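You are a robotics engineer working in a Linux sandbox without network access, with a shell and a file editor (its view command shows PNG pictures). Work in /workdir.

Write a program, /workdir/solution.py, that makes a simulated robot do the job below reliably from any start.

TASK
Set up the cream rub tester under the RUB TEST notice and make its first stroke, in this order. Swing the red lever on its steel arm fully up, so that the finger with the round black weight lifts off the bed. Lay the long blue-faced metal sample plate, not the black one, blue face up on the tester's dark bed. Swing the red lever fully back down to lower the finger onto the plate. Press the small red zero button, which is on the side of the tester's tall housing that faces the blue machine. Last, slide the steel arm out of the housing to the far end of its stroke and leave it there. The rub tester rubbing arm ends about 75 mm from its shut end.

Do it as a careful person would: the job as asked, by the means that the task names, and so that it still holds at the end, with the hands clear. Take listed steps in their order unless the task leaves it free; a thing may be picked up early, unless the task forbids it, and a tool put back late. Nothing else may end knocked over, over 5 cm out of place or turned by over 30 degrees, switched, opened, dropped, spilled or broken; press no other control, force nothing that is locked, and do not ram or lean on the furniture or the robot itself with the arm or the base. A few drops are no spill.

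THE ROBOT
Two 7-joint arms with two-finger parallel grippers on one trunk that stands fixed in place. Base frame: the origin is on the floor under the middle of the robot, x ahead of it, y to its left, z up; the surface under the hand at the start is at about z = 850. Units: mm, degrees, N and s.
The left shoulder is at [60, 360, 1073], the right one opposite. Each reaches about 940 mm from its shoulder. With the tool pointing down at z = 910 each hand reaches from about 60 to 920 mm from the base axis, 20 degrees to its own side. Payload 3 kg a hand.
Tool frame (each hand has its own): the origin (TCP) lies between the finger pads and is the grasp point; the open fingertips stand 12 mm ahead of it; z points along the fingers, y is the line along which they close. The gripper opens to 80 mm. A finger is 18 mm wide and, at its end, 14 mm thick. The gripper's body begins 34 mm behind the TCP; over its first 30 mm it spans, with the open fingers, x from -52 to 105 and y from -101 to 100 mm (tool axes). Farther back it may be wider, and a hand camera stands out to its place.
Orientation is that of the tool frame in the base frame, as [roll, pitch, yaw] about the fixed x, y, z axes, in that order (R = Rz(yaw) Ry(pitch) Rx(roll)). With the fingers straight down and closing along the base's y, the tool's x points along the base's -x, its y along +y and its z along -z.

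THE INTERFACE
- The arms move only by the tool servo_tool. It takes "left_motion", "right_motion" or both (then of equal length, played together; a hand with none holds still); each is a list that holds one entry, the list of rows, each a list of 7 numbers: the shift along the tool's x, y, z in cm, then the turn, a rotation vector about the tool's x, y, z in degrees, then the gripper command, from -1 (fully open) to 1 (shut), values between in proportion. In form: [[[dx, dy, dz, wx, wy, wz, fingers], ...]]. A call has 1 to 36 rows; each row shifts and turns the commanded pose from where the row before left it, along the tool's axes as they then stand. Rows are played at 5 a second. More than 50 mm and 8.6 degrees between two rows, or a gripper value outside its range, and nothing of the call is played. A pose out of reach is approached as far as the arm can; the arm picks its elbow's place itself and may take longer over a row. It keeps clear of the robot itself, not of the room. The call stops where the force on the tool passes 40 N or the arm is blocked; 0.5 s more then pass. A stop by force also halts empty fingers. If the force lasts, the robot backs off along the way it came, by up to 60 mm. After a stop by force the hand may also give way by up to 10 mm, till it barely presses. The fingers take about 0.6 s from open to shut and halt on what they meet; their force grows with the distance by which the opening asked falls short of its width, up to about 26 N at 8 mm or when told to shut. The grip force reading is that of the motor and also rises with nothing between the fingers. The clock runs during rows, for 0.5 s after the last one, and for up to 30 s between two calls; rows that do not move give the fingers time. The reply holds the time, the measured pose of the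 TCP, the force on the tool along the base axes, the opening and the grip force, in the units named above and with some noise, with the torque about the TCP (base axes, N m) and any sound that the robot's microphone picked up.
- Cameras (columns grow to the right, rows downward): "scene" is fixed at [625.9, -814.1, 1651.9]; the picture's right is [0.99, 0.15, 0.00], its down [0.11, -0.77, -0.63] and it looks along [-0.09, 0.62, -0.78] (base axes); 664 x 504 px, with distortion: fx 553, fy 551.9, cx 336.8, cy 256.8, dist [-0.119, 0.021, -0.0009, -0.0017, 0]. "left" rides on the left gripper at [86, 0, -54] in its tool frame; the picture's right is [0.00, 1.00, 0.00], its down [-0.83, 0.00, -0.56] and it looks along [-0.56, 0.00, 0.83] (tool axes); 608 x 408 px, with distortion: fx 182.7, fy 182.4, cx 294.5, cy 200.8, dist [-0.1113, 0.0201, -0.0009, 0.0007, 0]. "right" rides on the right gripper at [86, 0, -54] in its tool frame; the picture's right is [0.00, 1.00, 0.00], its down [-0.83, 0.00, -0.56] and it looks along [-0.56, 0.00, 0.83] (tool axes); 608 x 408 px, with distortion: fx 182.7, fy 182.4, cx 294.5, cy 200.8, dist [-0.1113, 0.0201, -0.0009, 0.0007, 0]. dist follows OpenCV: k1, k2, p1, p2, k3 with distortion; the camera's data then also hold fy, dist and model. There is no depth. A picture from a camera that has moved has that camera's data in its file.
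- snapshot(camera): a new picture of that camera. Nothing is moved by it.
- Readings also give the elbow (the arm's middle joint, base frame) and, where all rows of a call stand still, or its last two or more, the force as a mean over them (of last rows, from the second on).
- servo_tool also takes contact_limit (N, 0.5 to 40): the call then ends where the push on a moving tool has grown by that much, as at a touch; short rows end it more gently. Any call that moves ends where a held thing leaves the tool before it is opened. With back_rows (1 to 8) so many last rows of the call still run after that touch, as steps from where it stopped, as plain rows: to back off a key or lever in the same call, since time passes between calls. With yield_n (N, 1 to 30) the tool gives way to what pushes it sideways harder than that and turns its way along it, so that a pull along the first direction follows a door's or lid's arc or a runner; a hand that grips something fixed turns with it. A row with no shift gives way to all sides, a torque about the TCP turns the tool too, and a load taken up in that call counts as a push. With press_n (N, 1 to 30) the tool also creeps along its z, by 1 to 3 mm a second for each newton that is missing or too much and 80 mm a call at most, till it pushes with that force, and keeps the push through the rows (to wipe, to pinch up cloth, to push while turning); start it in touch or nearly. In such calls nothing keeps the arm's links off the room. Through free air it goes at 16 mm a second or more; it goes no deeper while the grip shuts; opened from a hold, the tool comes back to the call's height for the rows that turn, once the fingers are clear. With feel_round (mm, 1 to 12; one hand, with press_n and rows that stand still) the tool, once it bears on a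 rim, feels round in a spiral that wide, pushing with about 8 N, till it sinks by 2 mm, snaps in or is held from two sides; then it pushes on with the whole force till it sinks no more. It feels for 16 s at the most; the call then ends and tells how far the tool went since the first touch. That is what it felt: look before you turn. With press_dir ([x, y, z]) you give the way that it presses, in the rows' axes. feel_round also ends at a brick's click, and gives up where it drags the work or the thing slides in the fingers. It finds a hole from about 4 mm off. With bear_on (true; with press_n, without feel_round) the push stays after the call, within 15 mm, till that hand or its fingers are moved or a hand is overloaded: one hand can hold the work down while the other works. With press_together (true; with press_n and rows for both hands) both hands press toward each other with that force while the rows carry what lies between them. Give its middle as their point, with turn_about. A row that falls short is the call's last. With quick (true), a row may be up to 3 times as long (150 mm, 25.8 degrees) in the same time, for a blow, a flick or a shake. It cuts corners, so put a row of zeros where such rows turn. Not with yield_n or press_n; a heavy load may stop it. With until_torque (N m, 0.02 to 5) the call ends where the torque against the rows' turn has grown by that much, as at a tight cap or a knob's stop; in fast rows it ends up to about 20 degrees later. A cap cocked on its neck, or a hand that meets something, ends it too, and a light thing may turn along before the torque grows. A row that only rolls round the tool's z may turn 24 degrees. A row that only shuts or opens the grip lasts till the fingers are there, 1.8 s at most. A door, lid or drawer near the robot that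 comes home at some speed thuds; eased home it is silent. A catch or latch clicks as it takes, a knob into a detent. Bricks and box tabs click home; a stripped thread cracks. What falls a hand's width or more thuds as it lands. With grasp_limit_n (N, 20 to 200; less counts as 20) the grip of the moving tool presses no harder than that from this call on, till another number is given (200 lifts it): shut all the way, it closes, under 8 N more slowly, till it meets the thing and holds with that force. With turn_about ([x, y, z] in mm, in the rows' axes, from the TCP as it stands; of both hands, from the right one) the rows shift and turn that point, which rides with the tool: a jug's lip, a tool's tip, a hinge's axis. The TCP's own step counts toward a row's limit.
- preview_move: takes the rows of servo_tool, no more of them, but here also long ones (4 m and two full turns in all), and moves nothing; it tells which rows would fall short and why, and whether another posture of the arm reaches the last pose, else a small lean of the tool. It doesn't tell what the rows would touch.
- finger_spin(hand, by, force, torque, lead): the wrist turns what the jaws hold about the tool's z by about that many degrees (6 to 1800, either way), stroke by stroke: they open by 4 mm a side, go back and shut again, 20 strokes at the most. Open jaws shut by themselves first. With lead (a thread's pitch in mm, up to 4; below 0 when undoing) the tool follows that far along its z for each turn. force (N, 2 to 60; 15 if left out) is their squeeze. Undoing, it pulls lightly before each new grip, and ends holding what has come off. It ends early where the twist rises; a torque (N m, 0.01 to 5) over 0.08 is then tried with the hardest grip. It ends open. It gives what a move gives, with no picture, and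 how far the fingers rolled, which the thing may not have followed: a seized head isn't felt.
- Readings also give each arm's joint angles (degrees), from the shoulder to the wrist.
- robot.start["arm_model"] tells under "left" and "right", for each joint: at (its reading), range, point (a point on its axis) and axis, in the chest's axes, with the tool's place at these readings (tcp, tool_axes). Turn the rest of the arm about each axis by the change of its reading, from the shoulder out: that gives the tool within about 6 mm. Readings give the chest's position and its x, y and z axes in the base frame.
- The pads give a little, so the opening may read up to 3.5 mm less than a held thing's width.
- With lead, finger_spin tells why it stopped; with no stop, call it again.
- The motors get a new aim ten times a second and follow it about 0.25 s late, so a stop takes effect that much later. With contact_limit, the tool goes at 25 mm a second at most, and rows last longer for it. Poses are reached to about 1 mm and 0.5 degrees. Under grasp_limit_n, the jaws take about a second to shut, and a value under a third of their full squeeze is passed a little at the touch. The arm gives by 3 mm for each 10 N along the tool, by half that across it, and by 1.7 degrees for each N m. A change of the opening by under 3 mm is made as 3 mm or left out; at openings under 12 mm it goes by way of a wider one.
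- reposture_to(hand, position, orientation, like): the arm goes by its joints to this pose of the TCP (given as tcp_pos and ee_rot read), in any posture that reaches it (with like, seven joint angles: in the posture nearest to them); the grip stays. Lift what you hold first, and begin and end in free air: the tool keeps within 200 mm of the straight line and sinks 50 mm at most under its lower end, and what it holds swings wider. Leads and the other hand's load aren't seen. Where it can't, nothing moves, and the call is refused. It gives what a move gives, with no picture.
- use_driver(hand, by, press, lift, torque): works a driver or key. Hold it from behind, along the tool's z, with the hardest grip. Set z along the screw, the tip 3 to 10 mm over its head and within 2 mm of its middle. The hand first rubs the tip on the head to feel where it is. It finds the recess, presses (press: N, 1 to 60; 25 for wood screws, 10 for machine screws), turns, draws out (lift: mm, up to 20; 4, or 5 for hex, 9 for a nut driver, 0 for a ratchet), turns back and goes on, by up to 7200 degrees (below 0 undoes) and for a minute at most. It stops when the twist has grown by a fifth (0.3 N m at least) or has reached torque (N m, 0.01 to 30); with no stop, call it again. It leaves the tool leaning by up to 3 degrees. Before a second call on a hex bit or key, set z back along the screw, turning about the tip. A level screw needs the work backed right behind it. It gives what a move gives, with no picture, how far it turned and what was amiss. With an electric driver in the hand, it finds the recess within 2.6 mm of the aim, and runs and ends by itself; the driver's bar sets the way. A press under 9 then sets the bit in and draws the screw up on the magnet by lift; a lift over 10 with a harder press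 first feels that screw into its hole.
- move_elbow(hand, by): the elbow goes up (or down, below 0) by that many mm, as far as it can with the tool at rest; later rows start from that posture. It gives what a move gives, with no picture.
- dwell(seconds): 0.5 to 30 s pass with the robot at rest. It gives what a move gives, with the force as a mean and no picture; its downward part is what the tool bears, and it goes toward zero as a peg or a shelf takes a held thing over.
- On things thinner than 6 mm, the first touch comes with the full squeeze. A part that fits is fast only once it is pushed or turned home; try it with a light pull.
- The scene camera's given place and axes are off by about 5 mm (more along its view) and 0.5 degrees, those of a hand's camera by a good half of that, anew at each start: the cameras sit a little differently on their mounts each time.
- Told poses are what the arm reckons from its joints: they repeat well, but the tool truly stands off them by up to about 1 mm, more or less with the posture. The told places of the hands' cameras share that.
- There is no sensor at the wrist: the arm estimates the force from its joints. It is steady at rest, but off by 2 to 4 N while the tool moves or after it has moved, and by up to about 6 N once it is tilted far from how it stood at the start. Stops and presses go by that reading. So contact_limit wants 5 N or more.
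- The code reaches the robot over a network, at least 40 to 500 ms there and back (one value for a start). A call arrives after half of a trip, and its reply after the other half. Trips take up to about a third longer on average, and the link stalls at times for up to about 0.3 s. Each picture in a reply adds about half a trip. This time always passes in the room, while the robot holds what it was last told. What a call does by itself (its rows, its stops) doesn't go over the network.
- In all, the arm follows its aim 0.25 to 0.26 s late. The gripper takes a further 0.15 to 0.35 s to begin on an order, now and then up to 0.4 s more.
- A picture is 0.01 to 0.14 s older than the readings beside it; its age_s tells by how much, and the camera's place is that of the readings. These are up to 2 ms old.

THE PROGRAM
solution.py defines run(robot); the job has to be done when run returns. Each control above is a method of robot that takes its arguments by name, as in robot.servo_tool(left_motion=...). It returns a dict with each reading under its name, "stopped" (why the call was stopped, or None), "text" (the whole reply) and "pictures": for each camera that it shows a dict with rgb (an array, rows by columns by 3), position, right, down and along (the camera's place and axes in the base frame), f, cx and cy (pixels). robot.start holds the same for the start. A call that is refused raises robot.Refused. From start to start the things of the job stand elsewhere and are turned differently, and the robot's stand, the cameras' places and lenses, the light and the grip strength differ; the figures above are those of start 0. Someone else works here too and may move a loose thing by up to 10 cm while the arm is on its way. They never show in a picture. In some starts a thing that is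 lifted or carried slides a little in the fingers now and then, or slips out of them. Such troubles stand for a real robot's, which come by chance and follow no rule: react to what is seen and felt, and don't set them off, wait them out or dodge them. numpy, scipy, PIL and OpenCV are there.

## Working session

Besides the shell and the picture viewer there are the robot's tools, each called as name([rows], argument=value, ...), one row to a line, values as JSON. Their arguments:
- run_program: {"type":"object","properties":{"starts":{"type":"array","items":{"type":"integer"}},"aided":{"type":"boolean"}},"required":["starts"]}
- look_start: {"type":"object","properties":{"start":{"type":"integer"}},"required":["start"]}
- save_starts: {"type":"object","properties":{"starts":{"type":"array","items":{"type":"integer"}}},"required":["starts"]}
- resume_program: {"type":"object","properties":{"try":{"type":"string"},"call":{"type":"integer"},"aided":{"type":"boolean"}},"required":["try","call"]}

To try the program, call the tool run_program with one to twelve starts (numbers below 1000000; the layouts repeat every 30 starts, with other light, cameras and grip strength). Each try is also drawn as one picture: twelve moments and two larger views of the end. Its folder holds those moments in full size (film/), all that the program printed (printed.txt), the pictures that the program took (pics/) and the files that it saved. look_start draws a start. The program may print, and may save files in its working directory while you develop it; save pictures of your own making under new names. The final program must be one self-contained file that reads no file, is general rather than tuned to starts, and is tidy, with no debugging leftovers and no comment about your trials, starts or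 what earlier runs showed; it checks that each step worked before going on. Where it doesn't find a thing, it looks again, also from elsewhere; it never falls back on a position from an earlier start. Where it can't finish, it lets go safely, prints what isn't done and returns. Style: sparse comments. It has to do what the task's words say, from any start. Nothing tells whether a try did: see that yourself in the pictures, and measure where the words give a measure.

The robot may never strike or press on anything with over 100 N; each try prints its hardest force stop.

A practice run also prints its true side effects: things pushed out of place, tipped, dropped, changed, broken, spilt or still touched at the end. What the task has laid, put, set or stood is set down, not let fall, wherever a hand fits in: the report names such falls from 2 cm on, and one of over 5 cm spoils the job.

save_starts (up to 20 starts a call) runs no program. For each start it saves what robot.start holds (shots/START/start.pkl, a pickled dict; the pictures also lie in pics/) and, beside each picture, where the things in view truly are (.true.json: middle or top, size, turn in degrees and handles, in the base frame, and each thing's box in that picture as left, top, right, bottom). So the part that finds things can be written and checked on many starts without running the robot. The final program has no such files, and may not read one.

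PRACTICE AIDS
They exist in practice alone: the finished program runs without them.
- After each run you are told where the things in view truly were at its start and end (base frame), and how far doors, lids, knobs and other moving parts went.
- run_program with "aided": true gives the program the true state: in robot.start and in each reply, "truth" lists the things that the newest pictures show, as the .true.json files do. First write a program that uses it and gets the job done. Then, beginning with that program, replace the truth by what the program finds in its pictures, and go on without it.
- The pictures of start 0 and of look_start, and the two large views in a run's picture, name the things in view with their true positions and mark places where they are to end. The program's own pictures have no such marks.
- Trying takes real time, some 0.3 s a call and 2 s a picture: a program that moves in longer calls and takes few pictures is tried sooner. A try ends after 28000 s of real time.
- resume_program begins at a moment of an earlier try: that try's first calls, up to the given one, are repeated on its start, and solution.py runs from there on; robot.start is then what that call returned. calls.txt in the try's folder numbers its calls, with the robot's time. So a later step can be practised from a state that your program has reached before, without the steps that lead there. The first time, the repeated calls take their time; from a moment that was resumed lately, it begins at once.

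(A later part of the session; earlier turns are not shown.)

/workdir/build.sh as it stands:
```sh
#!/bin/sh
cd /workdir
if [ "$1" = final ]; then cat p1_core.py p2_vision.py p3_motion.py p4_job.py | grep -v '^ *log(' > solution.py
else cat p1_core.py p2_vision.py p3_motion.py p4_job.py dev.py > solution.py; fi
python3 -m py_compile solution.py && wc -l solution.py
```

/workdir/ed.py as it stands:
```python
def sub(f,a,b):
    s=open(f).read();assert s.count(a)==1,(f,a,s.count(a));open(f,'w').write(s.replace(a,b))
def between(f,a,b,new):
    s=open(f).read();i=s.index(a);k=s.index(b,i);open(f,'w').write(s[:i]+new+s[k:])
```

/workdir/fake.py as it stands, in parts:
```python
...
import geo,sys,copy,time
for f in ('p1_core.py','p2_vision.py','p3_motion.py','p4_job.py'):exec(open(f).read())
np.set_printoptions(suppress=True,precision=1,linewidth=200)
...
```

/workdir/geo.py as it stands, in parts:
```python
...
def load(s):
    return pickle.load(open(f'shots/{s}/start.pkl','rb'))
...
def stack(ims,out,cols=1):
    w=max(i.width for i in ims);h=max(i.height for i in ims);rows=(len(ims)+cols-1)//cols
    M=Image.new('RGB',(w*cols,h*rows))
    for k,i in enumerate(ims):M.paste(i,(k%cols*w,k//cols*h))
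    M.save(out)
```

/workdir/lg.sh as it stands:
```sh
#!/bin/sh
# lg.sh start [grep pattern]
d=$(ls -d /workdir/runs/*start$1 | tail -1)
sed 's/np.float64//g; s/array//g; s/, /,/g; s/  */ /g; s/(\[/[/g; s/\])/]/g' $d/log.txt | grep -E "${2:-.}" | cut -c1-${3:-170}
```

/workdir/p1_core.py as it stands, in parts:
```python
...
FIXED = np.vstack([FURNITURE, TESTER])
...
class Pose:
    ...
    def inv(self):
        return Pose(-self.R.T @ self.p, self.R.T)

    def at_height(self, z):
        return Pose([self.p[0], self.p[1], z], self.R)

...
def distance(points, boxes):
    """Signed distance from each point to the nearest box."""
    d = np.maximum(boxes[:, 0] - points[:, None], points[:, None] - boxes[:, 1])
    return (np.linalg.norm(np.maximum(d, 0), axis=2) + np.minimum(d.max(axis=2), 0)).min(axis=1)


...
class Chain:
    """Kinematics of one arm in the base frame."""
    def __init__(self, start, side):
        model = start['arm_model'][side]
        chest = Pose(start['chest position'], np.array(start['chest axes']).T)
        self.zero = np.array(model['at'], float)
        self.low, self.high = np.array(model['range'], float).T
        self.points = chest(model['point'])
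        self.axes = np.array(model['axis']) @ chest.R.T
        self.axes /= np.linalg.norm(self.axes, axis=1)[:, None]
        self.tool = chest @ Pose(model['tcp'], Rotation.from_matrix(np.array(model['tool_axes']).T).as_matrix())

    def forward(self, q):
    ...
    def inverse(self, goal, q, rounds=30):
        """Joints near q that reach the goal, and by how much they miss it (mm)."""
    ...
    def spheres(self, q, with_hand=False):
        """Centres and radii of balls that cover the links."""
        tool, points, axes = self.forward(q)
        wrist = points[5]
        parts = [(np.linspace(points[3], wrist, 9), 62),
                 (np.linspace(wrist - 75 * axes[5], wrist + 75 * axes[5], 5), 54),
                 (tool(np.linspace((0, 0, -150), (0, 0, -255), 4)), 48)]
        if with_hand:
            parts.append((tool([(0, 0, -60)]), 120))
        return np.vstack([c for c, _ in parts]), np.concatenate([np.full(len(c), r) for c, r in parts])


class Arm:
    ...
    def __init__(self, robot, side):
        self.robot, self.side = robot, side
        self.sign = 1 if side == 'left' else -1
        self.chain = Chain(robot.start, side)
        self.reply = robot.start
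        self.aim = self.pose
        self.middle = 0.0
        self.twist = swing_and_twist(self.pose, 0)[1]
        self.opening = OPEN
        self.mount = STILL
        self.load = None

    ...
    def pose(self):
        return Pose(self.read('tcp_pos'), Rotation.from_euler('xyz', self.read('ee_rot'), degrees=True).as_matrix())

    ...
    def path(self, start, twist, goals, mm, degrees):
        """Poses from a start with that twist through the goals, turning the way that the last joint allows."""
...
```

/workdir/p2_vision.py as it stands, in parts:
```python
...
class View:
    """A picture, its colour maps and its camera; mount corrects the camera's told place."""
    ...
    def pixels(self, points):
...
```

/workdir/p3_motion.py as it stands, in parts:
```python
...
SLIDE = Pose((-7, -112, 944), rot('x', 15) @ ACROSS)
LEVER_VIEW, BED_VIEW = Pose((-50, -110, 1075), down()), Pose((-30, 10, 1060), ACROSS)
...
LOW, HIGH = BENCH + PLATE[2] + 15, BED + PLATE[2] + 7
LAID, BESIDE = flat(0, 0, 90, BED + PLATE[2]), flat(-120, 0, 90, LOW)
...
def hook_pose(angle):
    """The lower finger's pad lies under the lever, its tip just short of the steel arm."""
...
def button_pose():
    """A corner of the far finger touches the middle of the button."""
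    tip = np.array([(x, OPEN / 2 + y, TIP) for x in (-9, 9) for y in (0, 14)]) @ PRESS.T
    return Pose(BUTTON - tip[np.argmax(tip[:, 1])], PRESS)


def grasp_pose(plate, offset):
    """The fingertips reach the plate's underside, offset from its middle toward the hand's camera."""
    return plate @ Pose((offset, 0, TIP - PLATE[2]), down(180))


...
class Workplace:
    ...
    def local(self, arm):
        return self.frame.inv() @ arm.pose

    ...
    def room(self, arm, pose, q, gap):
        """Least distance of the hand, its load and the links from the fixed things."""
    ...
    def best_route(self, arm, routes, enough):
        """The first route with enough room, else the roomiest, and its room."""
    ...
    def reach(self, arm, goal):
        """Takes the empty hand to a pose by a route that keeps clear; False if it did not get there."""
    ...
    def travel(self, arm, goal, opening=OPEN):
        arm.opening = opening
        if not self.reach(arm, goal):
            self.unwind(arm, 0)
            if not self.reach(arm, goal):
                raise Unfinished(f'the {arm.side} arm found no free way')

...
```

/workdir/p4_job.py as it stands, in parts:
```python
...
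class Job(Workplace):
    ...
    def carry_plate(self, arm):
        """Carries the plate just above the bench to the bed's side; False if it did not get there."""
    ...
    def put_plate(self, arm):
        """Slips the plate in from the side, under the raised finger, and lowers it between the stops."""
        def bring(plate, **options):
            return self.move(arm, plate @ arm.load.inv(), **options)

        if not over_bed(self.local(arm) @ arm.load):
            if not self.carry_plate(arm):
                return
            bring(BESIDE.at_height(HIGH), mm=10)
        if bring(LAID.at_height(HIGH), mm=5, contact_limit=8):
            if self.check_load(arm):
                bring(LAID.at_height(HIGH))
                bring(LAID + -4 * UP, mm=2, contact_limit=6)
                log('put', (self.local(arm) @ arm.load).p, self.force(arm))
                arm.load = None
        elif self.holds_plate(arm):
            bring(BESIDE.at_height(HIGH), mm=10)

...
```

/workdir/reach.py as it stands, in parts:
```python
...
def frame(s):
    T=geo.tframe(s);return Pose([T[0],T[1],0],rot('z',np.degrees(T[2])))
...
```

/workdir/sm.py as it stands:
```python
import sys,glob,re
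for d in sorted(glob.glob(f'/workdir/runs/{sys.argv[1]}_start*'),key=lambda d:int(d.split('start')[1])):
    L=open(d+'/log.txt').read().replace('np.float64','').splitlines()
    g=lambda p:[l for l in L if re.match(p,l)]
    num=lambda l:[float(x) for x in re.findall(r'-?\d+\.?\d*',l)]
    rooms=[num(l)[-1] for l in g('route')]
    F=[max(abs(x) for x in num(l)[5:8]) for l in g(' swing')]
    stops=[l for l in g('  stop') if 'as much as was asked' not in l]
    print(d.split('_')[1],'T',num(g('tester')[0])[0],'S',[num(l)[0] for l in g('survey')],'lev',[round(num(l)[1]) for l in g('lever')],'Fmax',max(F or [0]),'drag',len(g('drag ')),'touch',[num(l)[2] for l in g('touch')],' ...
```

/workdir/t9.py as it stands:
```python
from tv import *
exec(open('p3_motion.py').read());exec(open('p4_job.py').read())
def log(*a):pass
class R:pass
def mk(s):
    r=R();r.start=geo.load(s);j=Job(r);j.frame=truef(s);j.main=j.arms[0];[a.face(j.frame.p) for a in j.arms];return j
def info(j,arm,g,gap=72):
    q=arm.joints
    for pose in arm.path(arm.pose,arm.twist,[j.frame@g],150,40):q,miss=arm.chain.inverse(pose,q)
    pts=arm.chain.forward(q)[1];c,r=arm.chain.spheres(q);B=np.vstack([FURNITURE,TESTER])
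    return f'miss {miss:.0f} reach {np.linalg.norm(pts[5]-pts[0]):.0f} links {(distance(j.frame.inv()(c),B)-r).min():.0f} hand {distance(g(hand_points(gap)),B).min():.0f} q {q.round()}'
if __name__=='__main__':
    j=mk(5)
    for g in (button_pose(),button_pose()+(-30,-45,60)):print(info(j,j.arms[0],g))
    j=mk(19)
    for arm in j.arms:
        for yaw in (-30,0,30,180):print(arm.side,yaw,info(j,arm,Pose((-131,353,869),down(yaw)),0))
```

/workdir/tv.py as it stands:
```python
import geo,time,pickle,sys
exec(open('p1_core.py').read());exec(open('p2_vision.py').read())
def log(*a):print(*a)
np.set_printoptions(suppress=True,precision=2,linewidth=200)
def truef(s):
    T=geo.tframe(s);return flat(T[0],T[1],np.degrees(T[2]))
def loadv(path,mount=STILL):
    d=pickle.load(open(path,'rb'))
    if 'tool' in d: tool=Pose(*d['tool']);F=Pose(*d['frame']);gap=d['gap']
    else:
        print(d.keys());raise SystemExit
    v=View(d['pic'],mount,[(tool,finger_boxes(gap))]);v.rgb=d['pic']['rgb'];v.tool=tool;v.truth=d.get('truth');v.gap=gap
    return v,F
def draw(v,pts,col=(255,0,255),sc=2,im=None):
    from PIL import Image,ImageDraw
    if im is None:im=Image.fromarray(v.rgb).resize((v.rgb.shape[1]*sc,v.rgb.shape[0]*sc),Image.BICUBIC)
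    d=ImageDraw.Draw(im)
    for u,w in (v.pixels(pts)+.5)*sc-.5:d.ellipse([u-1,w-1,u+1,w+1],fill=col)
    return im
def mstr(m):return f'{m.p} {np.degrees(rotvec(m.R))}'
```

```bash
cd /workdir
python3 fake.py one 18 0 | head -3 | cut -c1-150; python3 fake.py one 3 3 | sed -n '/== plate/,/== down/p' | cut -c1-150;  python3 fake.py one 20 3 | grep -v '^route' | cut -c1-150 | head -40
python3 - <<'E'
from t9 import *
for s in range(30):
    j=mk(s);o=[]
    for a in j.arms:
        r=j.room(a,j.local(a),a.joints,80)
        if r<25:
            c,rr=a.chain.spheres(a.joints);d=distance(j.frame.inv()(c),FIXED)-rr
            o.append((a.side,round(r),j.local(a).p.round(),int(d.argmin()),j.frame.inv()(c)[d.argmin()].round()))
    if o:print(s,o)
E
```

```text
route left [-317.  625. 1203.] 5 room -52
route right [ -30.   10. 1060.] 1 room 54
route right [ -40. -140. 1090.] 1 room 54
== plate
grasp left [-175.    81.8  862. ] -175 lean 0
route left [-175.   82.  965.] 1 room 48
wound left [ 19. -23. -12. 159.  -7.  43.  63.] [ -4. -23.  12. 159.   7.  43.  52.]
grasp left [-143.1  127.6  862. ] -161 lean 0
route left [-143.  128.  965.] 1 room 11
route left [-120.   50.  877.] 4 room 20
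put [ -0.2   0.3 883.3] [0. 0. 0.]
route left [ -30.   10. 1060.] 2 room -38
wound left [ 91. -44. -78. 122. -45.  75. -13.] [ 17.  -5. -18. 126.  -2.  59. -44.]
route left [-254.   65. 1203.] 1 room -35
 unwound [  9. -40.   8. 136.   5.  84.  15.] [-254.4   64.6 1203.2] None
== down
== up
SHORT 6.348886671506531
  stop right short [ 0.7 -0.5  2. ] [0. 0. 0.]
settle 2.2 1.7 [-20.  10. -28. 155.   0. -30.  74.] short
SHORT 3.8447628707384767
  stop right short [ 0.4 -0.3  1.2] [0. 0. 0.]
settle 1.4 1.0 [-20.  10. -28. 155.   0. -31.  74.] short
SHORT 4.5822471443207595
  stop right short [ 0.5 -0.4  1.5] [0. 0. 0.]
settle 1.6 1.2 [-20.  10. -28. 155.   0. -31.  74.] short
SHORT 4.448050800878808
  stop right short [ 0.5 -0.4  1.4] [0. 0. 0.]
== plate
grasp right [-209.   239.8  862. ] 63 lean 0
wound right [-92. -63.  83. 133.  65.  77. 118.] [-92. -64.  82. 133.  66.  78. 118.]
grasp right [-151.4  190.5  862. ] 72 lean 0
put [ -0.1   0.1 883.1] [0. 0. 0.]
wound right [-131.  -58.   77.  118.   56.   85.   63.] [-46.  -2.  13. 123.   1.  59. 102.]
 unwound [-12. -46.   5. 139.   3.  86.  -9.] [-310.2   96.7 1202.6] None
== down
== button
 press 2.0 [-0.   2.5  0. ] [0. 0. 0.] click 
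 press 4.5 [-0.2  5.1  0. ] [0. 0. 0.] click 
== stroke
slide grip 34.0 [0. 0. 0.]
slid [ -7.2 -33.6 944.1] [0. 0. 0.] None 
{'layout': 20, 'seed': 3, 'res': 'ok', 'at': (-161, 162, 72), 'worst': (0, 'right', array([ -0.,  30., 899.]), 'plate'), 'grasp': 2, 'drag': 0, 'short
0 [('left', -2, array([ -58.,   91., 1169.]), 13, array([ -83.,  204., 1376.]))]
3 [('left', 13, array([-169.,  164., 1212.]), 13, array([-176.,  280., 1420.]))]
6 [('left', -8, array([ -94.,  100., 1166.]), 13, array([-118.,  213., 1374.]))]
8 [('left', -5, array([ -97.,   98., 1130.]), 13, array([-120.,  211., 1337.]))]
18 [('left', -59, array([ -28.,  152., 1166.]), 13, array([ -65.,  261., 1373.]))]
19 [('left', 7, array([ -77.,   82., 1158.]), 13, array([ -99.,  195., 1365.]))]
26 [('left', 10, array([-109.,  145., 1235.]), 13, array([-142.,  255., 1442.]))]
```

```bash
cd /workdir && cat > t13.py <<'E'
from t9 import *
from PIL import Image,ImageDraw
ims=[]
for s in map(int,sys.argv[1:]):
    j=mk(s);p=j.robot.start['pictures']['scene'];v=View(p);im=Image.fromarray(p['rgb']);d=ImageDraw.Draw(im)
    for a in j.arms:
        c,r=a.chain.spheres(a.joints);uv=v.pixels(c);z=v.pose.inv()(c)[:,2]
        for i,((u,w),rr) in enumerate(zip(uv,r*p['f']/z)):
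            if u!=-99:d.ellipse([u-rr,w-rr,u+rr,w+rr],outline=(255,0,0) if i==len(c)-5 else (0,200,0))
    ims.append(im)
geo.stack(ims,'pics/spheres.png',2)
E
python3 t13.py 18 9 7 14
```

```text
(no output)
```

View /workdir/pics/spheres.png

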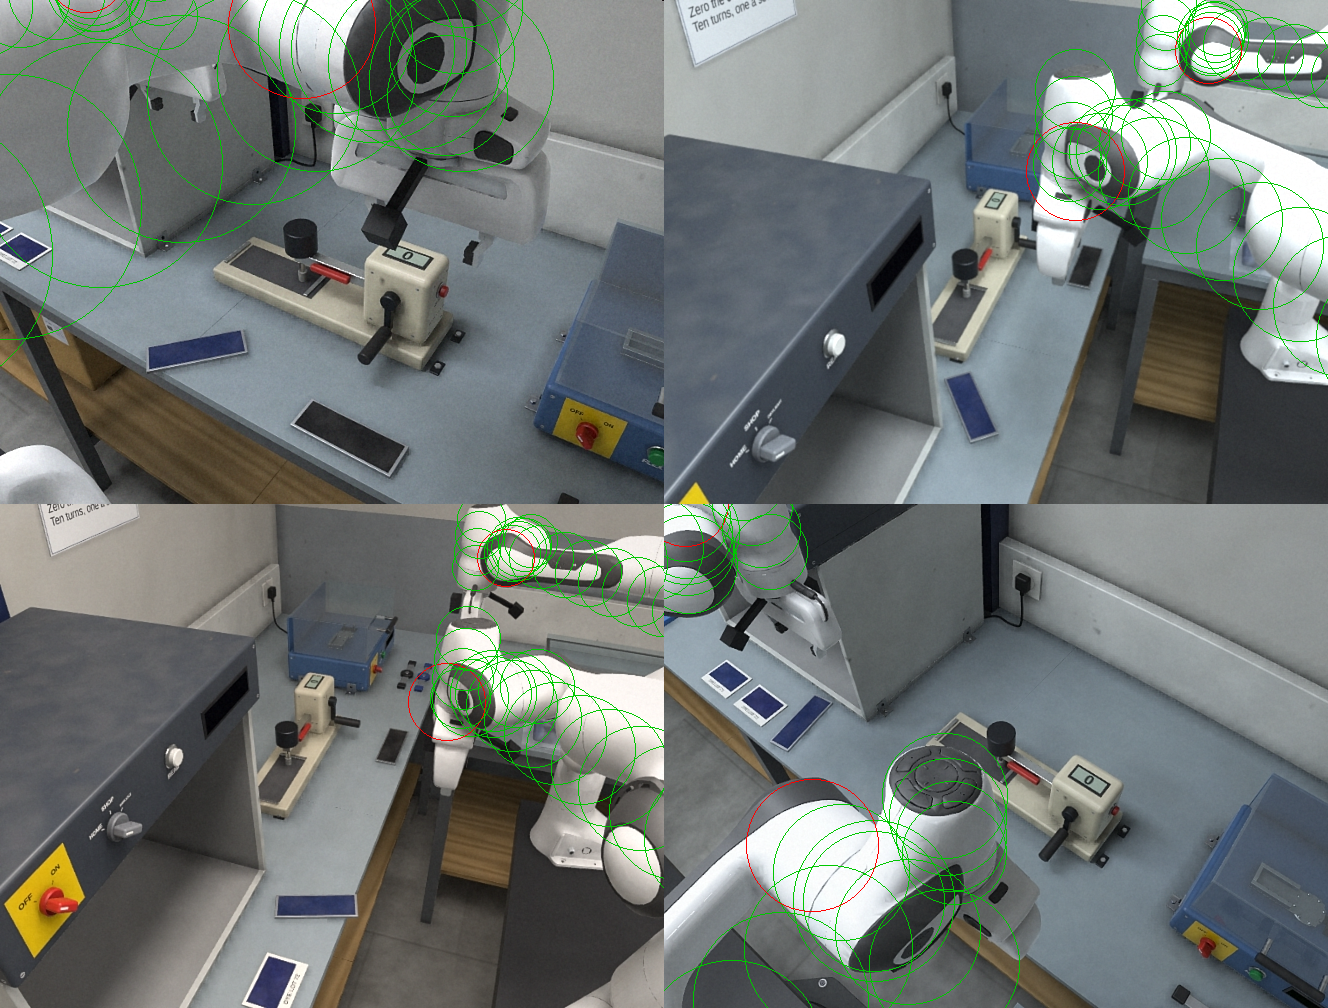

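```bash
cd /workdir && python3 - <<'E'
from ed import *
between('p1_core.py','        wrist = points[5]\n','        if with_hand','''        elbow, wrist, inward = points[3], points[5], -self.sign * axes[5]
        parts = [(np.linspace(elbow, wrist, 9), 62),
                 (np.linspace(wrist, wrist + 80 * inward, 3), 56),
                 (np.linspace((elbow + wrist) / 2 + 45 * inward, wrist + 90 * inward, 5), 42),
                 (tool(np.linspace((0, 0, -150), (0, 0, -255), 4)), 48)]
''')
sub('p1_core.py',"        model = start['arm_model'][side]\n","        self.sign = 1 if side == 'left' else -1\n        model = start['arm_model'][side]\n")
sub('p1_core.py',"""        self.sign = 1 if side == 'left' else -1
        self.chain = Chain(robot.start, side)
""","""        self.chain = Chain(robot.start, side)
        self.sign = self.chain.sign
""")
sub('p4_job.py',"""            if not self.carry_plate(arm):
                return
            bring(BESIDE.at_height(HIGH), mm=10)
""","""            if not (self.carry_plate(arm) and bring(BESIDE.at_height(HIGH), mm=10)):
                return
""")
E
python3 t13.py 18 9 7 14
cat > t14.py <<'E'
from t9 import *
seen=set()
for s in range(30):
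    j=mk(s);key=tuple(j.frame.p.round())
    if key in seen:continue
    seen.add(key);arm=j.arms[s==3];o=[]
    for nm,g in (('prehook',hook_pose(0)+(-55,0,39)),('hook-25',hook_pose(0)+(-25,0,-6)),('hook',hook_pose(0)+(0,0,-6)),('hookout',hook_pose(28)+(-45,0,-6)),('btn',button_pose()),('btn0',button_pose()+(-30,-45,60)),('laid',grasp_pose(LAID,38)),('slide',SLIDE+(0,78,0))):
        a=j.arms[0] if 'btn' in nm else arm
        q=a.joints;cur=a.pose
        for p in a.path(a.pose,a.twist,[j.frame@LEVER_VIEW,j.frame@g] if a is arm else [j.frame@g],30,7):q,m=a.chain.inverse(p,q)
        mg=np.minimum(q-a.chain.low,a.chain.high-q);k=mg.argmin();pts=a.chain.forward(q)[1]
        o.append(f'{nm} q{k+1}:{mg[k]:.0f}'+(f' MISS{m:.0f}' if m>1 else '')+(f' r{np.linalg.norm(pts[5]-pts[0]):.0f}' if np.linalg.norm(pts[5]-pts[0])>680 else ''))
    print(s,key[:2],*o,sep=' | ')
E
python3 t14.py | sed 's/np.float64//g'
```

```text
0 | ((645.0), (-110.0)) | prehook q7:1 | hook-25 q7:0 | hook q7:0 | hookout q7:0 | btn q4:37 | btn0 q4:33 | laid q7:4 | slide q7:20
1 | ((795.0), (-110.0)) | prehook q7:2 | hook-25 q7:8 | hook q7:13 | hookout q7:3 | btn q6:59 | btn0 q4:60 | laid q7:10 r702 | slide q7:24
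2 | ((591.0), (-746.0)) | prehook q6:12 | hook-25 q6:8 | hook q6:10 | hookout q6:10 | btn q4:58 | btn0 q4:57 | laid q7:25 | slide q7:44
3 | ((605.0), (378.0)) | prehook q4:50 | hook-25 q4:53 | hook q4:56 | hookout q4:50 | btn q2:33 r707 | btn0 q2:43 r695 | laid q4:41 | slide q4:61
4 | ((695.0), (-160.0)) | prehook q7:0 | hook-25 q7:0 | hook q7:0 | hookout q7:0 | btn q4:48 | btn0 q4:45 | laid q7:5 | slide q7:26
5 | ((645.0), (-410.0)) | prehook q6:39 | hook-25 q5:27 | hook q5:27 | hookout q5:35 | btn q4:67 | btn0 q4:71 | laid q7:30 | slide q7:53
7 | ((745.0), (-210.0)) | prehook q7:0 | hook-25 q6:12 | hook q6:15 | hookout q7:0 | btn q4:61 | btn0 q4:58 | laid q7:14 | slide q7:32
9 | ((745.0), (-110.0)) | prehook q7:1 | hook-25 q7:0 | hook q7:3 | hookout q7:0 | btn q4:56 | btn0 q4:51 | laid q7:8 | slide q7:25
10 | ((795.0), (-160.0)) | prehook q7:9 | hook-25 q6:19 | hook q6:21 | hookout q7:14 | btn q6:64 | btn0 q4:63 | laid q7:14 r685 | slide q7:29
12 | ((695.0), (-260.0)) | prehook q7:0 | hook-25 q6:5 | hook q6:8 | hookout q7:0 | btn q4:56 | btn0 q4:55 | laid q7:13 | slide q7:35
20 | ((520.0), (-675.0)) | prehook q6:6 | hook-25 q6:3 MISS7 | hook q6:0 | hookout q6:3 | btn q4:41 | btn0 q4:42 | laid q7:18 | slide q7:42
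24 | ((745.0), (-160.0)) | prehook q7:0 | hook-25 q7:10 | hook q6:16 | hookout q7:0 | btn q4:58 | btn0 q4:54 | laid q7:14 | slide q7:31
26 | ((695.0), (-110.0)) | prehook q7:0 | hook-25 q7:0 | hook q7:1 | hookout q7:0 | btn q4:46 | btn0 q4:42 | laid q7:2 | slide q7:22
29 | ((595.0), (-360.0)) | prehook q6:4 | hook-25 q5:14 | hook q5:15 | hookout q5:16 | btn q4:52 | btn0 q4:55 | laid q7:23 | slide q4:45
```

View /workdir/pics/spheres.png

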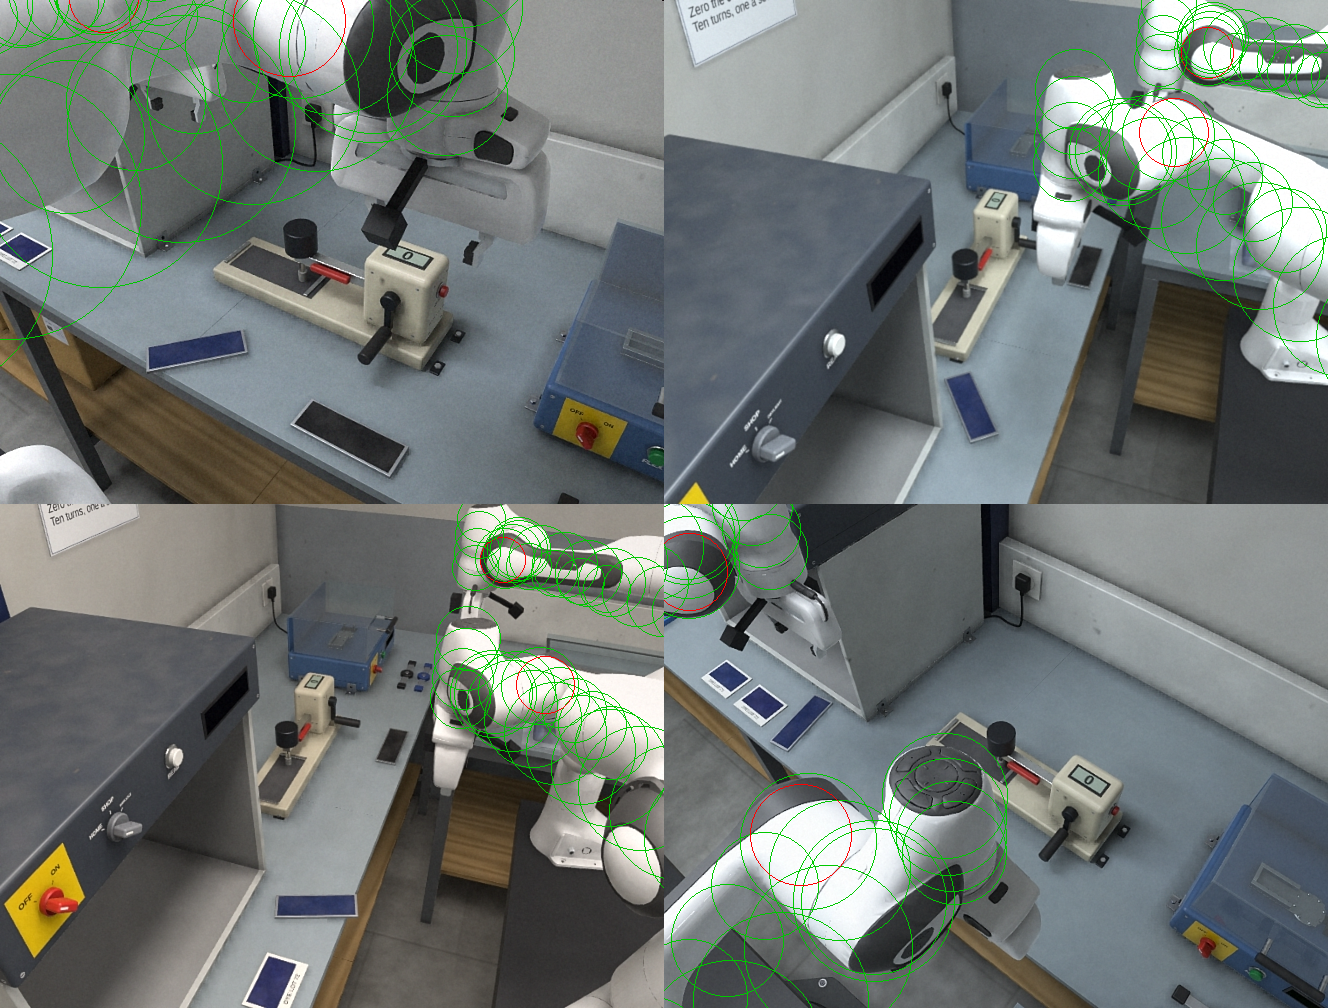

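```bash
cd /workdir && ./build.sh && (python3 fake.py 0 4 > fake_out.txt 2>&1 &) ; sleep 1; echo started
```

```text
1114 solution.py
started
```

run_program(starts=[35,49,48,50,59,31])

```text
start 35: the program ran to its end; ended at 179 s after 112 calls; force stops 0; side effects: none; picture: runs/016_start35/film.png
truly, at the start (base frame, mm): rub tester lift lever middle [627.0, -538.0, 936.0], turned to -0.0 degrees (shut 0.0, open 50.0); rub sample plate middle [460.0, -97.0, 853.0], turned -94.0 degrees; rub tester bed top [645.0, -410.0, 880.0], turned -90.0 degrees; rub tester zero button middle [645.0, -728.0, 970.0], slid to -0.0 (shut 0.0, open 4.0); rub tester rubbing arm middle [645.0, -585.0, 935.0], slid to 0.0 (shut 0.0, open 85.0); shade card middle [445.0, 90.0, 852.0], turned -90.0 degrees; rub tester crank middle [570.0, -665.0, 923.0], turned to 0.0 degrees (shut 0.0, open 360.0); shade card middle [445.0, 230.0, 852.0], turned -90.0 degrees; rub tester weighted finger middle [645.0, -470.0, 966.0], slid to -0.0 (shut 0.0, open 20.0); rub sample plate middle [425.0, -681.0, 853.0], turned -90.0 degrees
truly, at the end (base frame, mm): rub tester lift lever middle [627.0, -461.0, 936.0], turned to -0.0 degrees (shut 0.0, open 50.0); rub sample plate middle [644.0, -409.0, 883.0], turned -90.0 degrees; rub tester bed top [645.0, -410.0, 880.0], turned -90.0 degrees; rub tester zero button middle [645.0, -728.0, 970.0], slid to -0.0 (shut 0.0, open 4.0); rub tester rubbing arm middle [645.0, -508.0, 935.0], slid to 77.3 (shut 0.0, open 85.0); rub tester weighted finger middle [645.0, -393.0, 972.0], slid to 6.6 (shut 0.0, open 20.0); foam sample middle [455.0, 590.0, 858.0], turned -90.0 degrees; foam sample middle [455.0,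 700.0, 856.0], turned -90.0 degrees; thickness gauge lift lever middle [665.0, 681.0, 1000.0], turned to -0.0 degrees (shut 0.0, open 45.0); rub tester crank middle [570.0, -665.0, 923.0], turned to 0.0 degrees (shut 0.0, open 360.0)
truly, parts that move: rub tester lift lever turns from 0 (shut) to 50 (open) degrees: -0 at the start, -0 to 50 on the way, -0 at the end; rub tester zero button slides from 0 (shut) to 4 (open) mm: -0 at the start, -0 to 4 on the way, -0 at the end; rub tester rubbing arm slides from 0 (shut) to 85 (open) mm: 0 at the start, 0 to 77.3 on the way, 77.3 at the end; rub tester crank turns from 0 (shut) to 360 (open) degrees: 0 at the start, 0 to 0 on the way, 0 at the end; rub tester weighted finger slides from 0 (shut) to 20 (open) mm: -0 at the start, -0 to 20 on the way, 6.6 at the end; thickness gauge lift lever turns from 0 (shut) to 45 (open) degrees: -0 at the start, -0 to -0 on the way, -0 at the end; hinge cycler power switch turns from 0 (shut) to 90 (open) degrees: 0 at the start, 0 to 0 on the way, 0 at the end; hinge cycler flex button slides from 0 (shut) to 4 (open) mm: -0 at the start, -0 to -0 on the way, -0 at the end
Done.

start 49: the program ran to its end; ended at 244 s after 135 calls; force stops 0; side effects: none; picture: runs/016_start49/film.png
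truly, at the start (base frame, mm): rub tester lift lever middle [627.0, -238.0, 936.0], turned to -0.0 degrees (shut 0.0, open 50.0); rub sample plate middle [441.0, 223.0, 853.0], turned 96.0 degrees; rub tester bed top [645.0, -110.0, 880.0], turned -90.0 degrees; rub tester zero button middle [645.0, -428.0, 970.0], slid to -0.0 (shut 0.0, open 4.0); rub tester rubbing arm middle [645.0, -285.0, 935.0], slid to 0.0 (shut 0.0, open 85.0); rub tester crank middle [570.0, -365.0, 923.0], turned to 0.0 degrees (shut 0.0, open 360.0); rub tester weighted finger middle [645.0, -170.0, 966.0], slid to -0.0 (shut 0.0, open 20.0); rub sample plate middle [425.0, -205.0, 853.0], turned -90.0 degrees; hinge cycler power switch middle [553.0, -680.0, 905.0], turned to 0.0 degrees (shut 0.0, open 90.0)
truly, at the end (base frame, mm): rub tester lift lever middle [627.0, -162.0, 936.0], turned to 0.0 degrees (shut 0.0, open 50.0); rub sample plate middle [644.0, -110.0, 883.0], turned 90.0 degrees; rub tester bed top [645.0, -110.0, 880.0], turned -90.0 degrees; rub tester zero button middle [645.0, -428.0, 970.0], slid to -0.0 (shut 0.0, open 4.0); rub tester rubbing arm middle [645.0, -209.0, 935.0], slid to 76.4 (shut 0.0, open 85.0); rub tester crank middle [570.0, -365.0, 923.0], turned to 0.0 degrees (shut 0.0, open 360.0); shade card middle [445.0, 530.0, 852.0], turned -90.0 degrees; shade card middle [445.0, 390.0, 852.0], turned -90.0 degrees; rub sample plate middle [425.0, -205.0, 853.0], turned -90.0 degrees
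truly, parts that move: rub tester lift lever turns from 0 (shut) to 50 (open) degrees: -0 at the start, -0 to 50 on the way, 0 at the end; rub tester zero button slides from 0 (shut) to 4 (open) mm: -0 at the start, -0 to 4 on the way, -0 at the end; rub tester rubbing arm slides from 0 (shut) to 85 (open) mm: 0 at the start, 0 to 76.4 on the way, 76.4 at the end; rub tester crank turns from 0 (shut) to 360 (open) degrees: 0 at the start, 0 to 0 on the way, 0 at the end; rub tester weighted finger slides from 0 (shut) to 20 (open) mm: -0 at the start, -0 to 20 on the way, 6.6 at the end; hinge cycler power switch turns from 0 (shut) to 90 (open) degrees: 0 at the start, 0 to 0 on the way, 0 at the end; hinge cycler flex button slides from 0 (shut) to 4 (open) mm: -0 at the start, -0 to -0 on the way, -0 at the end; hinge cycler guard turns from 0 (shut) to 85 (open) degrees: -0 at the start, -0 to -0 on the way, -0 at the end
Done.

start 48: the program ran to its end; ended at 175 s after 102 calls; force stops 0; side effects: none; picture: runs/016_start48/film.png
truly, at the start (base frame, mm): rub tester lift lever middle [627.0, -238.0, 936.0], turned to -0.0 degrees (shut 0.0, open 50.0); rub sample plate middle [435.0, -106.0, 853.0], turned -43.0 degrees; rub tester bed top [645.0, -110.0, 880.0], turned -90.0 degrees; rub tester zero button middle [645.0, -428.0, 970.0], slid to -0.0 (shut 0.0, open 4.0); rub tester rubbing arm middle [645.0, -285.0, 935.0], slid to 0.0 (shut 0.0, open 85.0); rub tester weighted finger middle [645.0, -170.0, 966.0], slid to -0.0 (shut 0.0, open 20.0); rub tester crank middle [570.0, -365.0, 923.0], turned to 0.0 degrees (shut 0.0, open 360.0); rub sample plate middle [425.0, -397.0, 853.0], turned -90.0 degrees; hinge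 cycler power switch middle [553.0, -680.0, 905.0], turned to 0.0 degrees (shut 0.0, open 90.0)
truly, at the end (base frame, mm): rub tester lift lever middle [627.0, -162.0, 936.0], turned to -0.0 degrees (shut 0.0, open 50.0); rub sample plate middle [645.0, -110.0, 883.0], turned -90.0 degrees; rub tester bed top [645.0, -110.0, 880.0], turned -90.0 degrees; rub tester zero button middle [645.0, -428.0, 970.0], slid to -0.0 (shut 0.0, open 4.0); rub tester rubbing arm middle [645.0, -209.0, 935.0], slid to 76.4 (shut 0.0, open 85.0); rub tester crank middle [570.0, -365.0, 923.0], turned to 0.0 degrees (shut 0.0, open 360.0); rub sample plate middle [425.0, -397.0, 853.0], turned -90.0 degrees; shade card middle [445.0, 530.0, 852.0], turned -90.0 degrees; shade card middle [445.0, 390.0, 852.0], turned -90.0 degrees
truly, parts that move: rub tester lift lever turns from 0 (shut) to 50 (open) degrees: -0 at the start, -0 to 50 on the way, -0 at the end; rub tester zero button slides from 0 (shut) to 4 (open) mm: -0 at the start, -0 to 4 on the way, -0 at the end; rub tester rubbing arm slides from 0 (shut) to 85 (open) mm: 0 at the start, 0 to 76.4 on the way, 76.4 at the end; rub tester weighted finger slides from 0 (shut) to 20 (open) mm: -0 at the start, -0 to 20 on the way, 6.6 at the end; rub tester crank turns from 0 (shut) to 360 (open) degrees: 0 at the start, 0 to 0 on the way, 0 at the end; hinge cycler power switch turns from 0 (shut) to 90 (open) degrees: 0 at the start, 0 to 0 on the way, 0 at the end; hinge cycler flex button slides from 0 (shut) to 4 (open) mm: -0 at the start, -0 to -0 on the way, -0 at the end; hinge cycler guard turns from 0 (shut) to 85 (open) degrees: -0 at the start, -0 to -0 on the way, -0 at the end
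Done.

start 50: the program ran to its end; ended at 193 s after 116 calls; force stops 0; side effects: none; picture: runs/016_start50/film.png
truly, at the start (base frame, mm): rub tester lift lever middle [417.0, -753.0, 936.0], turned to -0.0 degrees (shut 0.0, open 50.0); rub sample plate middle [497.0, -380.0, 853.0], turned -162.0 degrees; rub tester bed top [520.0, -675.0, 880.0], turned -135.0 degrees; rub tester zero button middle [295.0, -900.0, 970.0], slid to -0.0 (shut 0.0, open 4.0); rub tester rubbing arm middle [396.0, -799.0, 935.0], slid to 0.0 (shut 0.0, open 85.0); rub tester weighted finger middle [478.0, -718.0, 966.0], slid to -0.0 (shut 0.0, open 20.0); shade booth read button middle [811.0, -231.0, 1335.0], slid to -0.0 (shut 0.0, open 4.0); shade card middle [732.0, -180.0, 852.0], turned -135.0 degrees; rub tester crank middle [287.0, -803.0, 923.0], turned to 0.0 degrees (shut 0.0, open 360.0)
truly, at the end (base frame, mm): rub tester lift lever middle [471.0, -699.0, 936.0], turned to 0.0 degrees (shut 0.0, open 50.0); rub sample plate middle [520.0, -674.0, 883.0], turned -135.0 degrees; rub tester bed top [520.0, -675.0, 880.0], turned -135.0 degrees; rub tester zero button middle [295.0, -900.0, 970.0], slid to -0.0 (shut 0.0, open 4.0); rub tester rubbing arm middle [451.0, -744.0, 935.0], slid to 77.0 (shut 0.0, open 85.0); rub tester weighted finger middle [532.0, -663.0, 972.0], slid to 6.6 (shut 0.0, open 20.0)
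truly, parts that move: rub tester lift lever turns from 0 (shut) to 50 (open) degrees: -0 at the start, -0 to 50 on the way, 0 at the end; rub tester zero button slides from 0 (shut) to 4 (open) mm: -0 at the start, -0 to 4 on the way, -0 at the end; rub tester rubbing arm slides from 0 (shut) to 85 (open) mm: 0 at the start, 0 to 77 on the way, 77 at the end; rub tester weighted finger slides from 0 (shut) to 20 (open) mm: -0 at the start, -0 to 20 on the way, 6.6 at the end; shade booth read button slides from 0 (shut) to 4 (open) mm: -0 at the start, -0 to -0 on the way, -0 at the end; rub tester crank turns from 0 (shut) to 360 (open) degrees: 0 at the start, 0 to 0 on the way, 0 at the end; hinge cycler power switch turns from 0 (shut) to 90 (open) degrees: 0 at the start, 0 to 0 on the way, 0 at the end; hinge cycler flex button slides from 0 (shut) to 4 (open) mm: -0 at the start, -0 to -0 on the way, -0 at the end
Done.

start 59: the program ran to its end; ended at 190 s after 116 calls; force stops 0; side effects: none; picture: runs/016_start59/film.png
truly, at the start (base frame, mm): rub tester lift lever middle [577.0, -488.0, 936.0], turned to -0.0 degrees (shut 0.0, open 50.0); rub sample plate middle [530.0, -192.0, 853.0], turned -22.0 degrees; rub tester bed top [595.0, -360.0, 880.0], turned -90.0 degrees; rub tester zero button middle [595.0, -678.0, 970.0], slid to -0.0 (shut 0.0, open 4.0); rub tester rubbing arm middle [595.0, -535.0, 935.0], slid to 0.0 (shut 0.0, open 85.0); rub sample plate middle [405.0, -500.0, 853.0], turned -90.0 degrees; shade card middle [395.0, 140.0, 852.0], turned -90.0 degrees; rub tester weighted finger middle [595.0, -420.0, 966.0], slid to -0.0 (shut 0.0, open 20.0); rub tester crank middle [520.0, -615.0,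 923.0], turned to 0.0 degrees (shut 0.0, open 360.0); shade card middle [395.0, 280.0, 852.0], turned -90.0 degrees
truly, at the end (base frame, mm): rub tester lift lever middle [577.0, -412.0, 936.0], turned to -0.0 degrees (shut 0.0, open 50.0); rub sample plate middle [595.0, -360.0, 883.0], turned -90.0 degrees; rub tester bed top [595.0, -360.0, 880.0], turned -90.0 degrees; rub tester zero button middle [595.0, -678.0, 970.0], slid to -0.0 (shut 0.0, open 4.0); rub tester rubbing arm middle [595.0, -458.0, 935.0], slid to 76.9 (shut 0.0, open 85.0); rub tester weighted finger middle [595.0, -343.0, 972.0], slid to 6.6 (shut 0.0, open 20.0); rub sample plate middle [405.0, -500.0, 853.0], turned -90.0 degrees; foam sample middle [405.0, 640.0, 858.0], turned -90.0 degrees; rub tester crank middle [520.0, -615.0, 923.0], turned to 0.0 degrees (shut 0.0, open 360.0); thickness gauge lift lever middle [615.0, 731.0, 1000.0], turned to -0.0 degrees (shut 0.0, open 45.0); foam sample middle [405.0, 750.0, 856.0], turned -90.0 degrees; shade card middle [395.0, 280.0, 852.0], turned -90.0 degrees
truly, parts that move: rub tester lift lever turns from 0 (shut) to 50 (open) degrees: -0 at the start, -0 to 50 on the way, -0 at the end; rub tester zero button slides from 0 (shut) to 4 (open) mm: -0 at the start, -0 to 4 on the way, -0 at the end; rub tester rubbing arm slides from 0 (shut) to 85 (open) mm: 0 at the start, 0 to 76.9 on the way, 76.9 at the end; rub tester weighted finger slides from 0 (shut) to 20 (open) mm: -0 at the start, -0 to 20 on the way, 6.6 at the end; rub tester crank turns from 0 (shut) to 360 (open) degrees: 0 at the start, 0 to 0 on the way, 0 at the end; thickness gauge lift lever turns from 0 (shut) to 45 (open) degrees: -0 at the start, -0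 to -0 on the way, -0 at the end; hinge cycler power switch turns from 0 (shut) to 90 (open) degrees: 0 at the start, 0 to 0 on the way, 0 at the end; hinge cycler flex button slides from 0 (shut) to 4 (open) mm: -0 at the start, -0 to -0 on the way, -0 at the end
Done.

start 31: the program ran to its end; ended at 190 s after 108 calls; force stops 0; side effects: none; picture: runs/016_start31/film.png
truly, at the start (base frame, mm): rub tester lift lever middle [777.0, -238.0, 936.0], turned to -0.0 degrees (shut 0.0, open 50.0); rub sample plate middle [665.0, 34.0, 853.0], turned 88.0 degrees; rub tester bed top [795.0, -110.0, 880.0], turned -90.0 degrees; rub tester zero button middle [795.0, -428.0, 970.0], slid to -0.0 (shut 0.0, open 4.0); rub tester rubbing arm middle [795.0, -285.0, 935.0], slid to 0.0 (shut 0.0, open 85.0); rub tester weighted finger middle [795.0, -170.0, 966.0], slid to -0.0 (shut 0.0, open 20.0); rub sample plate middle [575.0, -450.0, 853.0], turned -90.0 degrees; shade card middle [595.0, 390.0, 852.0], turned -90.0 degrees; rub tester crank middle [720.0, -365.0, 923.0], turned to 0.0 degrees (shut 0.0, open 360.0)
truly, at the end (base frame, mm): rub tester lift lever middle [777.0, -162.0, 936.0], turned to 0.0 degrees (shut 0.0, open 50.0); rub sample plate middle [795.0, -110.0, 883.0], turned 90.0 degrees; rub tester bed top [795.0, -110.0, 880.0], turned -90.0 degrees; rub tester zero button middle [795.0, -428.0, 970.0], slid to -0.0 (shut 0.0, open 4.0); rub tester rubbing arm middle [795.0, -209.0, 935.0], slid to 76.5 (shut 0.0, open 85.0); rub sample plate middle [575.0, -450.0, 853.0], turned -90.0 degrees; shade card middle [595.0, 530.0, 852.0], turned -90.0 degrees; rub tester crank middle [720.0, -365.0, 923.0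], turned to 0.0 degrees (shut 0.0, open 360.0)
truly, parts that move: rub tester lift lever turns from 0 (shut) to 50 (open) degrees: -0 at the start, -0 to 50 on the way, 0 at the end; rub tester zero button slides from 0 (shut) to 4 (open) mm: -0 at the start, -0 to 4 on the way, -0 at the end; rub tester rubbing arm slides from 0 (shut) to 85 (open) mm: 0 at the start, 0 to 76.5 on the way, 76.5 at the end; rub tester weighted finger slides from 0 (shut) to 20 (open) mm: -0 at the start, -0 to 20 on the way, 6.6 at the end; rub tester crank turns from 0 (shut) to 360 (open) degrees: 0 at the start, 0 to 0 on the way, 0 at the end; hinge cycler power switch turns from 0 (shut) to 90 (open) degrees: 0 at the start, 0 to 0 on the way, 0 at the end; hinge cycler flex button slides from 0 (shut) to 4 (open) mm: -0 at the start, -0 to -0 on the way, -0 at the end; hinge cycler guard turns from 0 (shut) to 85 (open) degrees: -0 at the start, -0 to -0 on the way, -0 at the end
Done.
```

```bash
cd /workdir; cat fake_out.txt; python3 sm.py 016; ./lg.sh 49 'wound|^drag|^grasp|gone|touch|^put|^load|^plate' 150
```

```text
18 0 ok (-210, 4, 137) (-1, 'left', array([ -42.,  152., 1170.]), '') 2 0 0 0 476 0
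20 0 ok (-225, 192, 63) (7, 'right', array([ -0.,  38., 899.]), 'plate') 2 0 2 1 489 0
3 1 ok (-146, 153, 179) (7, 'left', array([ -5.,  38., 899.]), 'plate') 2 0 1 1 505 0
18 1 ok (-199, 49, 120) (-1, 'left', array([ -42.,  152., 1170.]), '') 2 0 0 0 476 0
20 1 ok (-204, 104, 65) (7, 'right', array([-14.,  38., 899.]), 'plate') 2 0 1 1 486 0
15 2 ok (-181, 372, 83) (0, 'right', array([ -0.,  30., 899.]), 'plate') 2 0 0 1 514 0
18 2 ok (-178, -49, 140) (-1, 'left', array([ -42.,  152., 1170.]), '') 3 0 0 0 520 1
18 3 ok (-162, -57, 122) (-1, 'left', array([ -42.,  152., 1170.]), '') 2 0 0 0 476 0
20 3 ok (-161, 162, 72) (0, 'right', array([ -0.,  30., 899.]), 'plate') 2 0 4 1 490 0
120 trials; fail 0 drag 0.25 repost 0.9416666666666667 rows 519.7583333333333
start31 T 2.26 S [1.0] lev [0, 31, 50, 50, 0, 0, 0] Fmax 23.7 drag 0 touch [1.1] loads 3 gone 0 put [[0.8, -0.0, 887.1]] room 10.0 press 3 soft 0 hard 0 looks 16
start35 T 2.31 S [1.0] lev [0, 26, 52, 50, 0, 0, 0] Fmax 33.8 drag 0 touch [0.2] loads 3 gone 0 put [[0.0, 0.2, 887.6]] room 10.0 press 3 soft 0 hard 0 looks 17
start48 T 2.85 S [0.95] lev [1, 32, 50, 50, 0, 0, 0] Fmax 28.6 drag 0 touch [0.7] loads 3 gone 0 put [[0.7, -0.6, 886.9]] room 10.0 press 3 soft 0 hard 0 looks 17
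start49 T 2.79 S [1.0] lev [0, 32, 50, 50, 0, 0, 0] Fmax 24.1 drag 0 touch [0.8, 0.5] loads 4 gone 0 put [[-0.8, 0.3, 886.4]] room 10.0 press 4 soft 1 hard 1 looks 21
start50 T 1.87 S [1.0] lev [0, 24, 51, 51, 0, 0, 0] Fmax 36.8 drag 0 touch [0.4] loads 3 gone 0 put [[-0.5, 1.3, 886.6]] room 10.0 press 3 soft 0 hard 0 looks 17
start59 T 2.04 S [1.0] lev [0, 28, 50, 50, 0, -1, 0] Fmax 31.2 drag 1 touch [0.4, 0.5] loads 3 gone 0 put [[0.5, 0.5, 886.6]] room 4.0 press 3 soft 0 hard 0 looks 18
plate 0.96 1.0 [-214.2 347.3 856.8] 96.4 tilt 1.3
grasp right [-218.2 384.3 862. ] 96 lean 0
plate 0.94 1.0 [-206.1 331.7 855.9] 95.5 tilt 0.5
wound right [-79. -66. 106. 72. 62. 83. 118.] [101. 65. -72. 72. 61. 82. 119.]
 unwound [ 0. -45. -4. 139. -3. 86. -2.] [-275.1 -277.7 1202.8] None
grasp right [-209.9 370.2 862. ] 96 lean 0
plate 0.94 1.0 [-206.2 332. 856.7] 95.5 tilt 0.5
touch [ 0.2 -0.4 0.8] [-1. -1. -0.1]
load 0.98 [-38. 0.5 7.6] [0.2 0.3 0.5] 54.3
wound right [ 91. 43. -83. 102. 44. 77. 88.] [ 9. 12. 17. 105. -4. 63. 118.]
 unwound [ 0. -45. -4. 139. -3. 86. -2.] [-275.2 -278.6 1202.7] None
plate 0.9 1.0 [-198.2 269.2 856.9] 95.3 tilt 1.6
grasp right [-201.7 306.9 862. ] 95 lean 0
plate 0.96 1.0 [-201.1 270.1 857. ] 95.2 tilt 0.3
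touch [-0. 0.7 0.5] [ 0.5 0.5 -0.3]
load 1.0 [-39.1 0.6 7.4] [0.2 0.3 0.3] 54.3
load 1.0 [-39.4 0.8 7.2] [0.1 0.3 0.2] 54.3
load 1.0 [-39.5 0.4 7.1] [ 0.1 -0.2 0.4] 54.3
put [ -0.8 0.3 886.4] [-0.2 -0.8 -1. ]
plate 0.93 1.0 [ -0.2 -0.9 883.8] 90.0 tilt 1.3
wound right [ 86. 29. -71. 104. 29. 69. 96.] [ 10. 12. 17. 105. -4. 63. 118.]
 unwound [ 0. -45. -4. 139. -3. 86. -2.] [-275.1 -278. 1203.5] None
```

```bash
cd /workdir && cat > t15.py <<'E'
from t9 import *
import glob
E=[]
for f in sorted(glob.glob('runs/016*/moves.pkl')):
    M,st=pickle.load(open(f,'rb'));ch={k:Chain(st,k) for k in('left','right')}
    for side,q0,poses,q1,ok in M:
        if not ok:continue
        q=q0
        for p,R in poses:q,m=ch[side].inverse(Pose(p,R),q)
        e=np.linalg.norm(ch[side].forward(q)[1][3]-ch[side].forward(q1)[1][3]);E.append((e,np.abs(q-q1).max()))
        if e>45 or np.abs(q-q1).max()>25:print(f[9:16],side[0],len(poses),q0.round(),'real',q1.round(),'pred',q.round(),round(e))
E=np.array(E);print(len(E),np.percentile(E,[50,90,99],axis=0))
E
python3 t15.py | sed 's/  */ /g;s/\. / /g'
```

```text
start49 r 19 [-27 1 42 117 -1 62 16.] real [-79 -66 106 72 62 83 118.] pred [101 66 -74 72 62 83 119.] 2
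start49 r 13 [ 91 43 -83 102 44 77 88.] real [ 129 55 -151 138 24 93 -32.] pred [ 145 49 -160 139 15 89 -22.] 74
start49 r 13 [ 86 29 -71 104 29 69 96.] real [ 130 55 -151 138 23 92 -32.] pred [ 147 49 -161 139 14 88 -21.] 80
182 [[ 1.28 0.85]
 [ 4.5 3.2 ]
 [28.64 17.41]]
```

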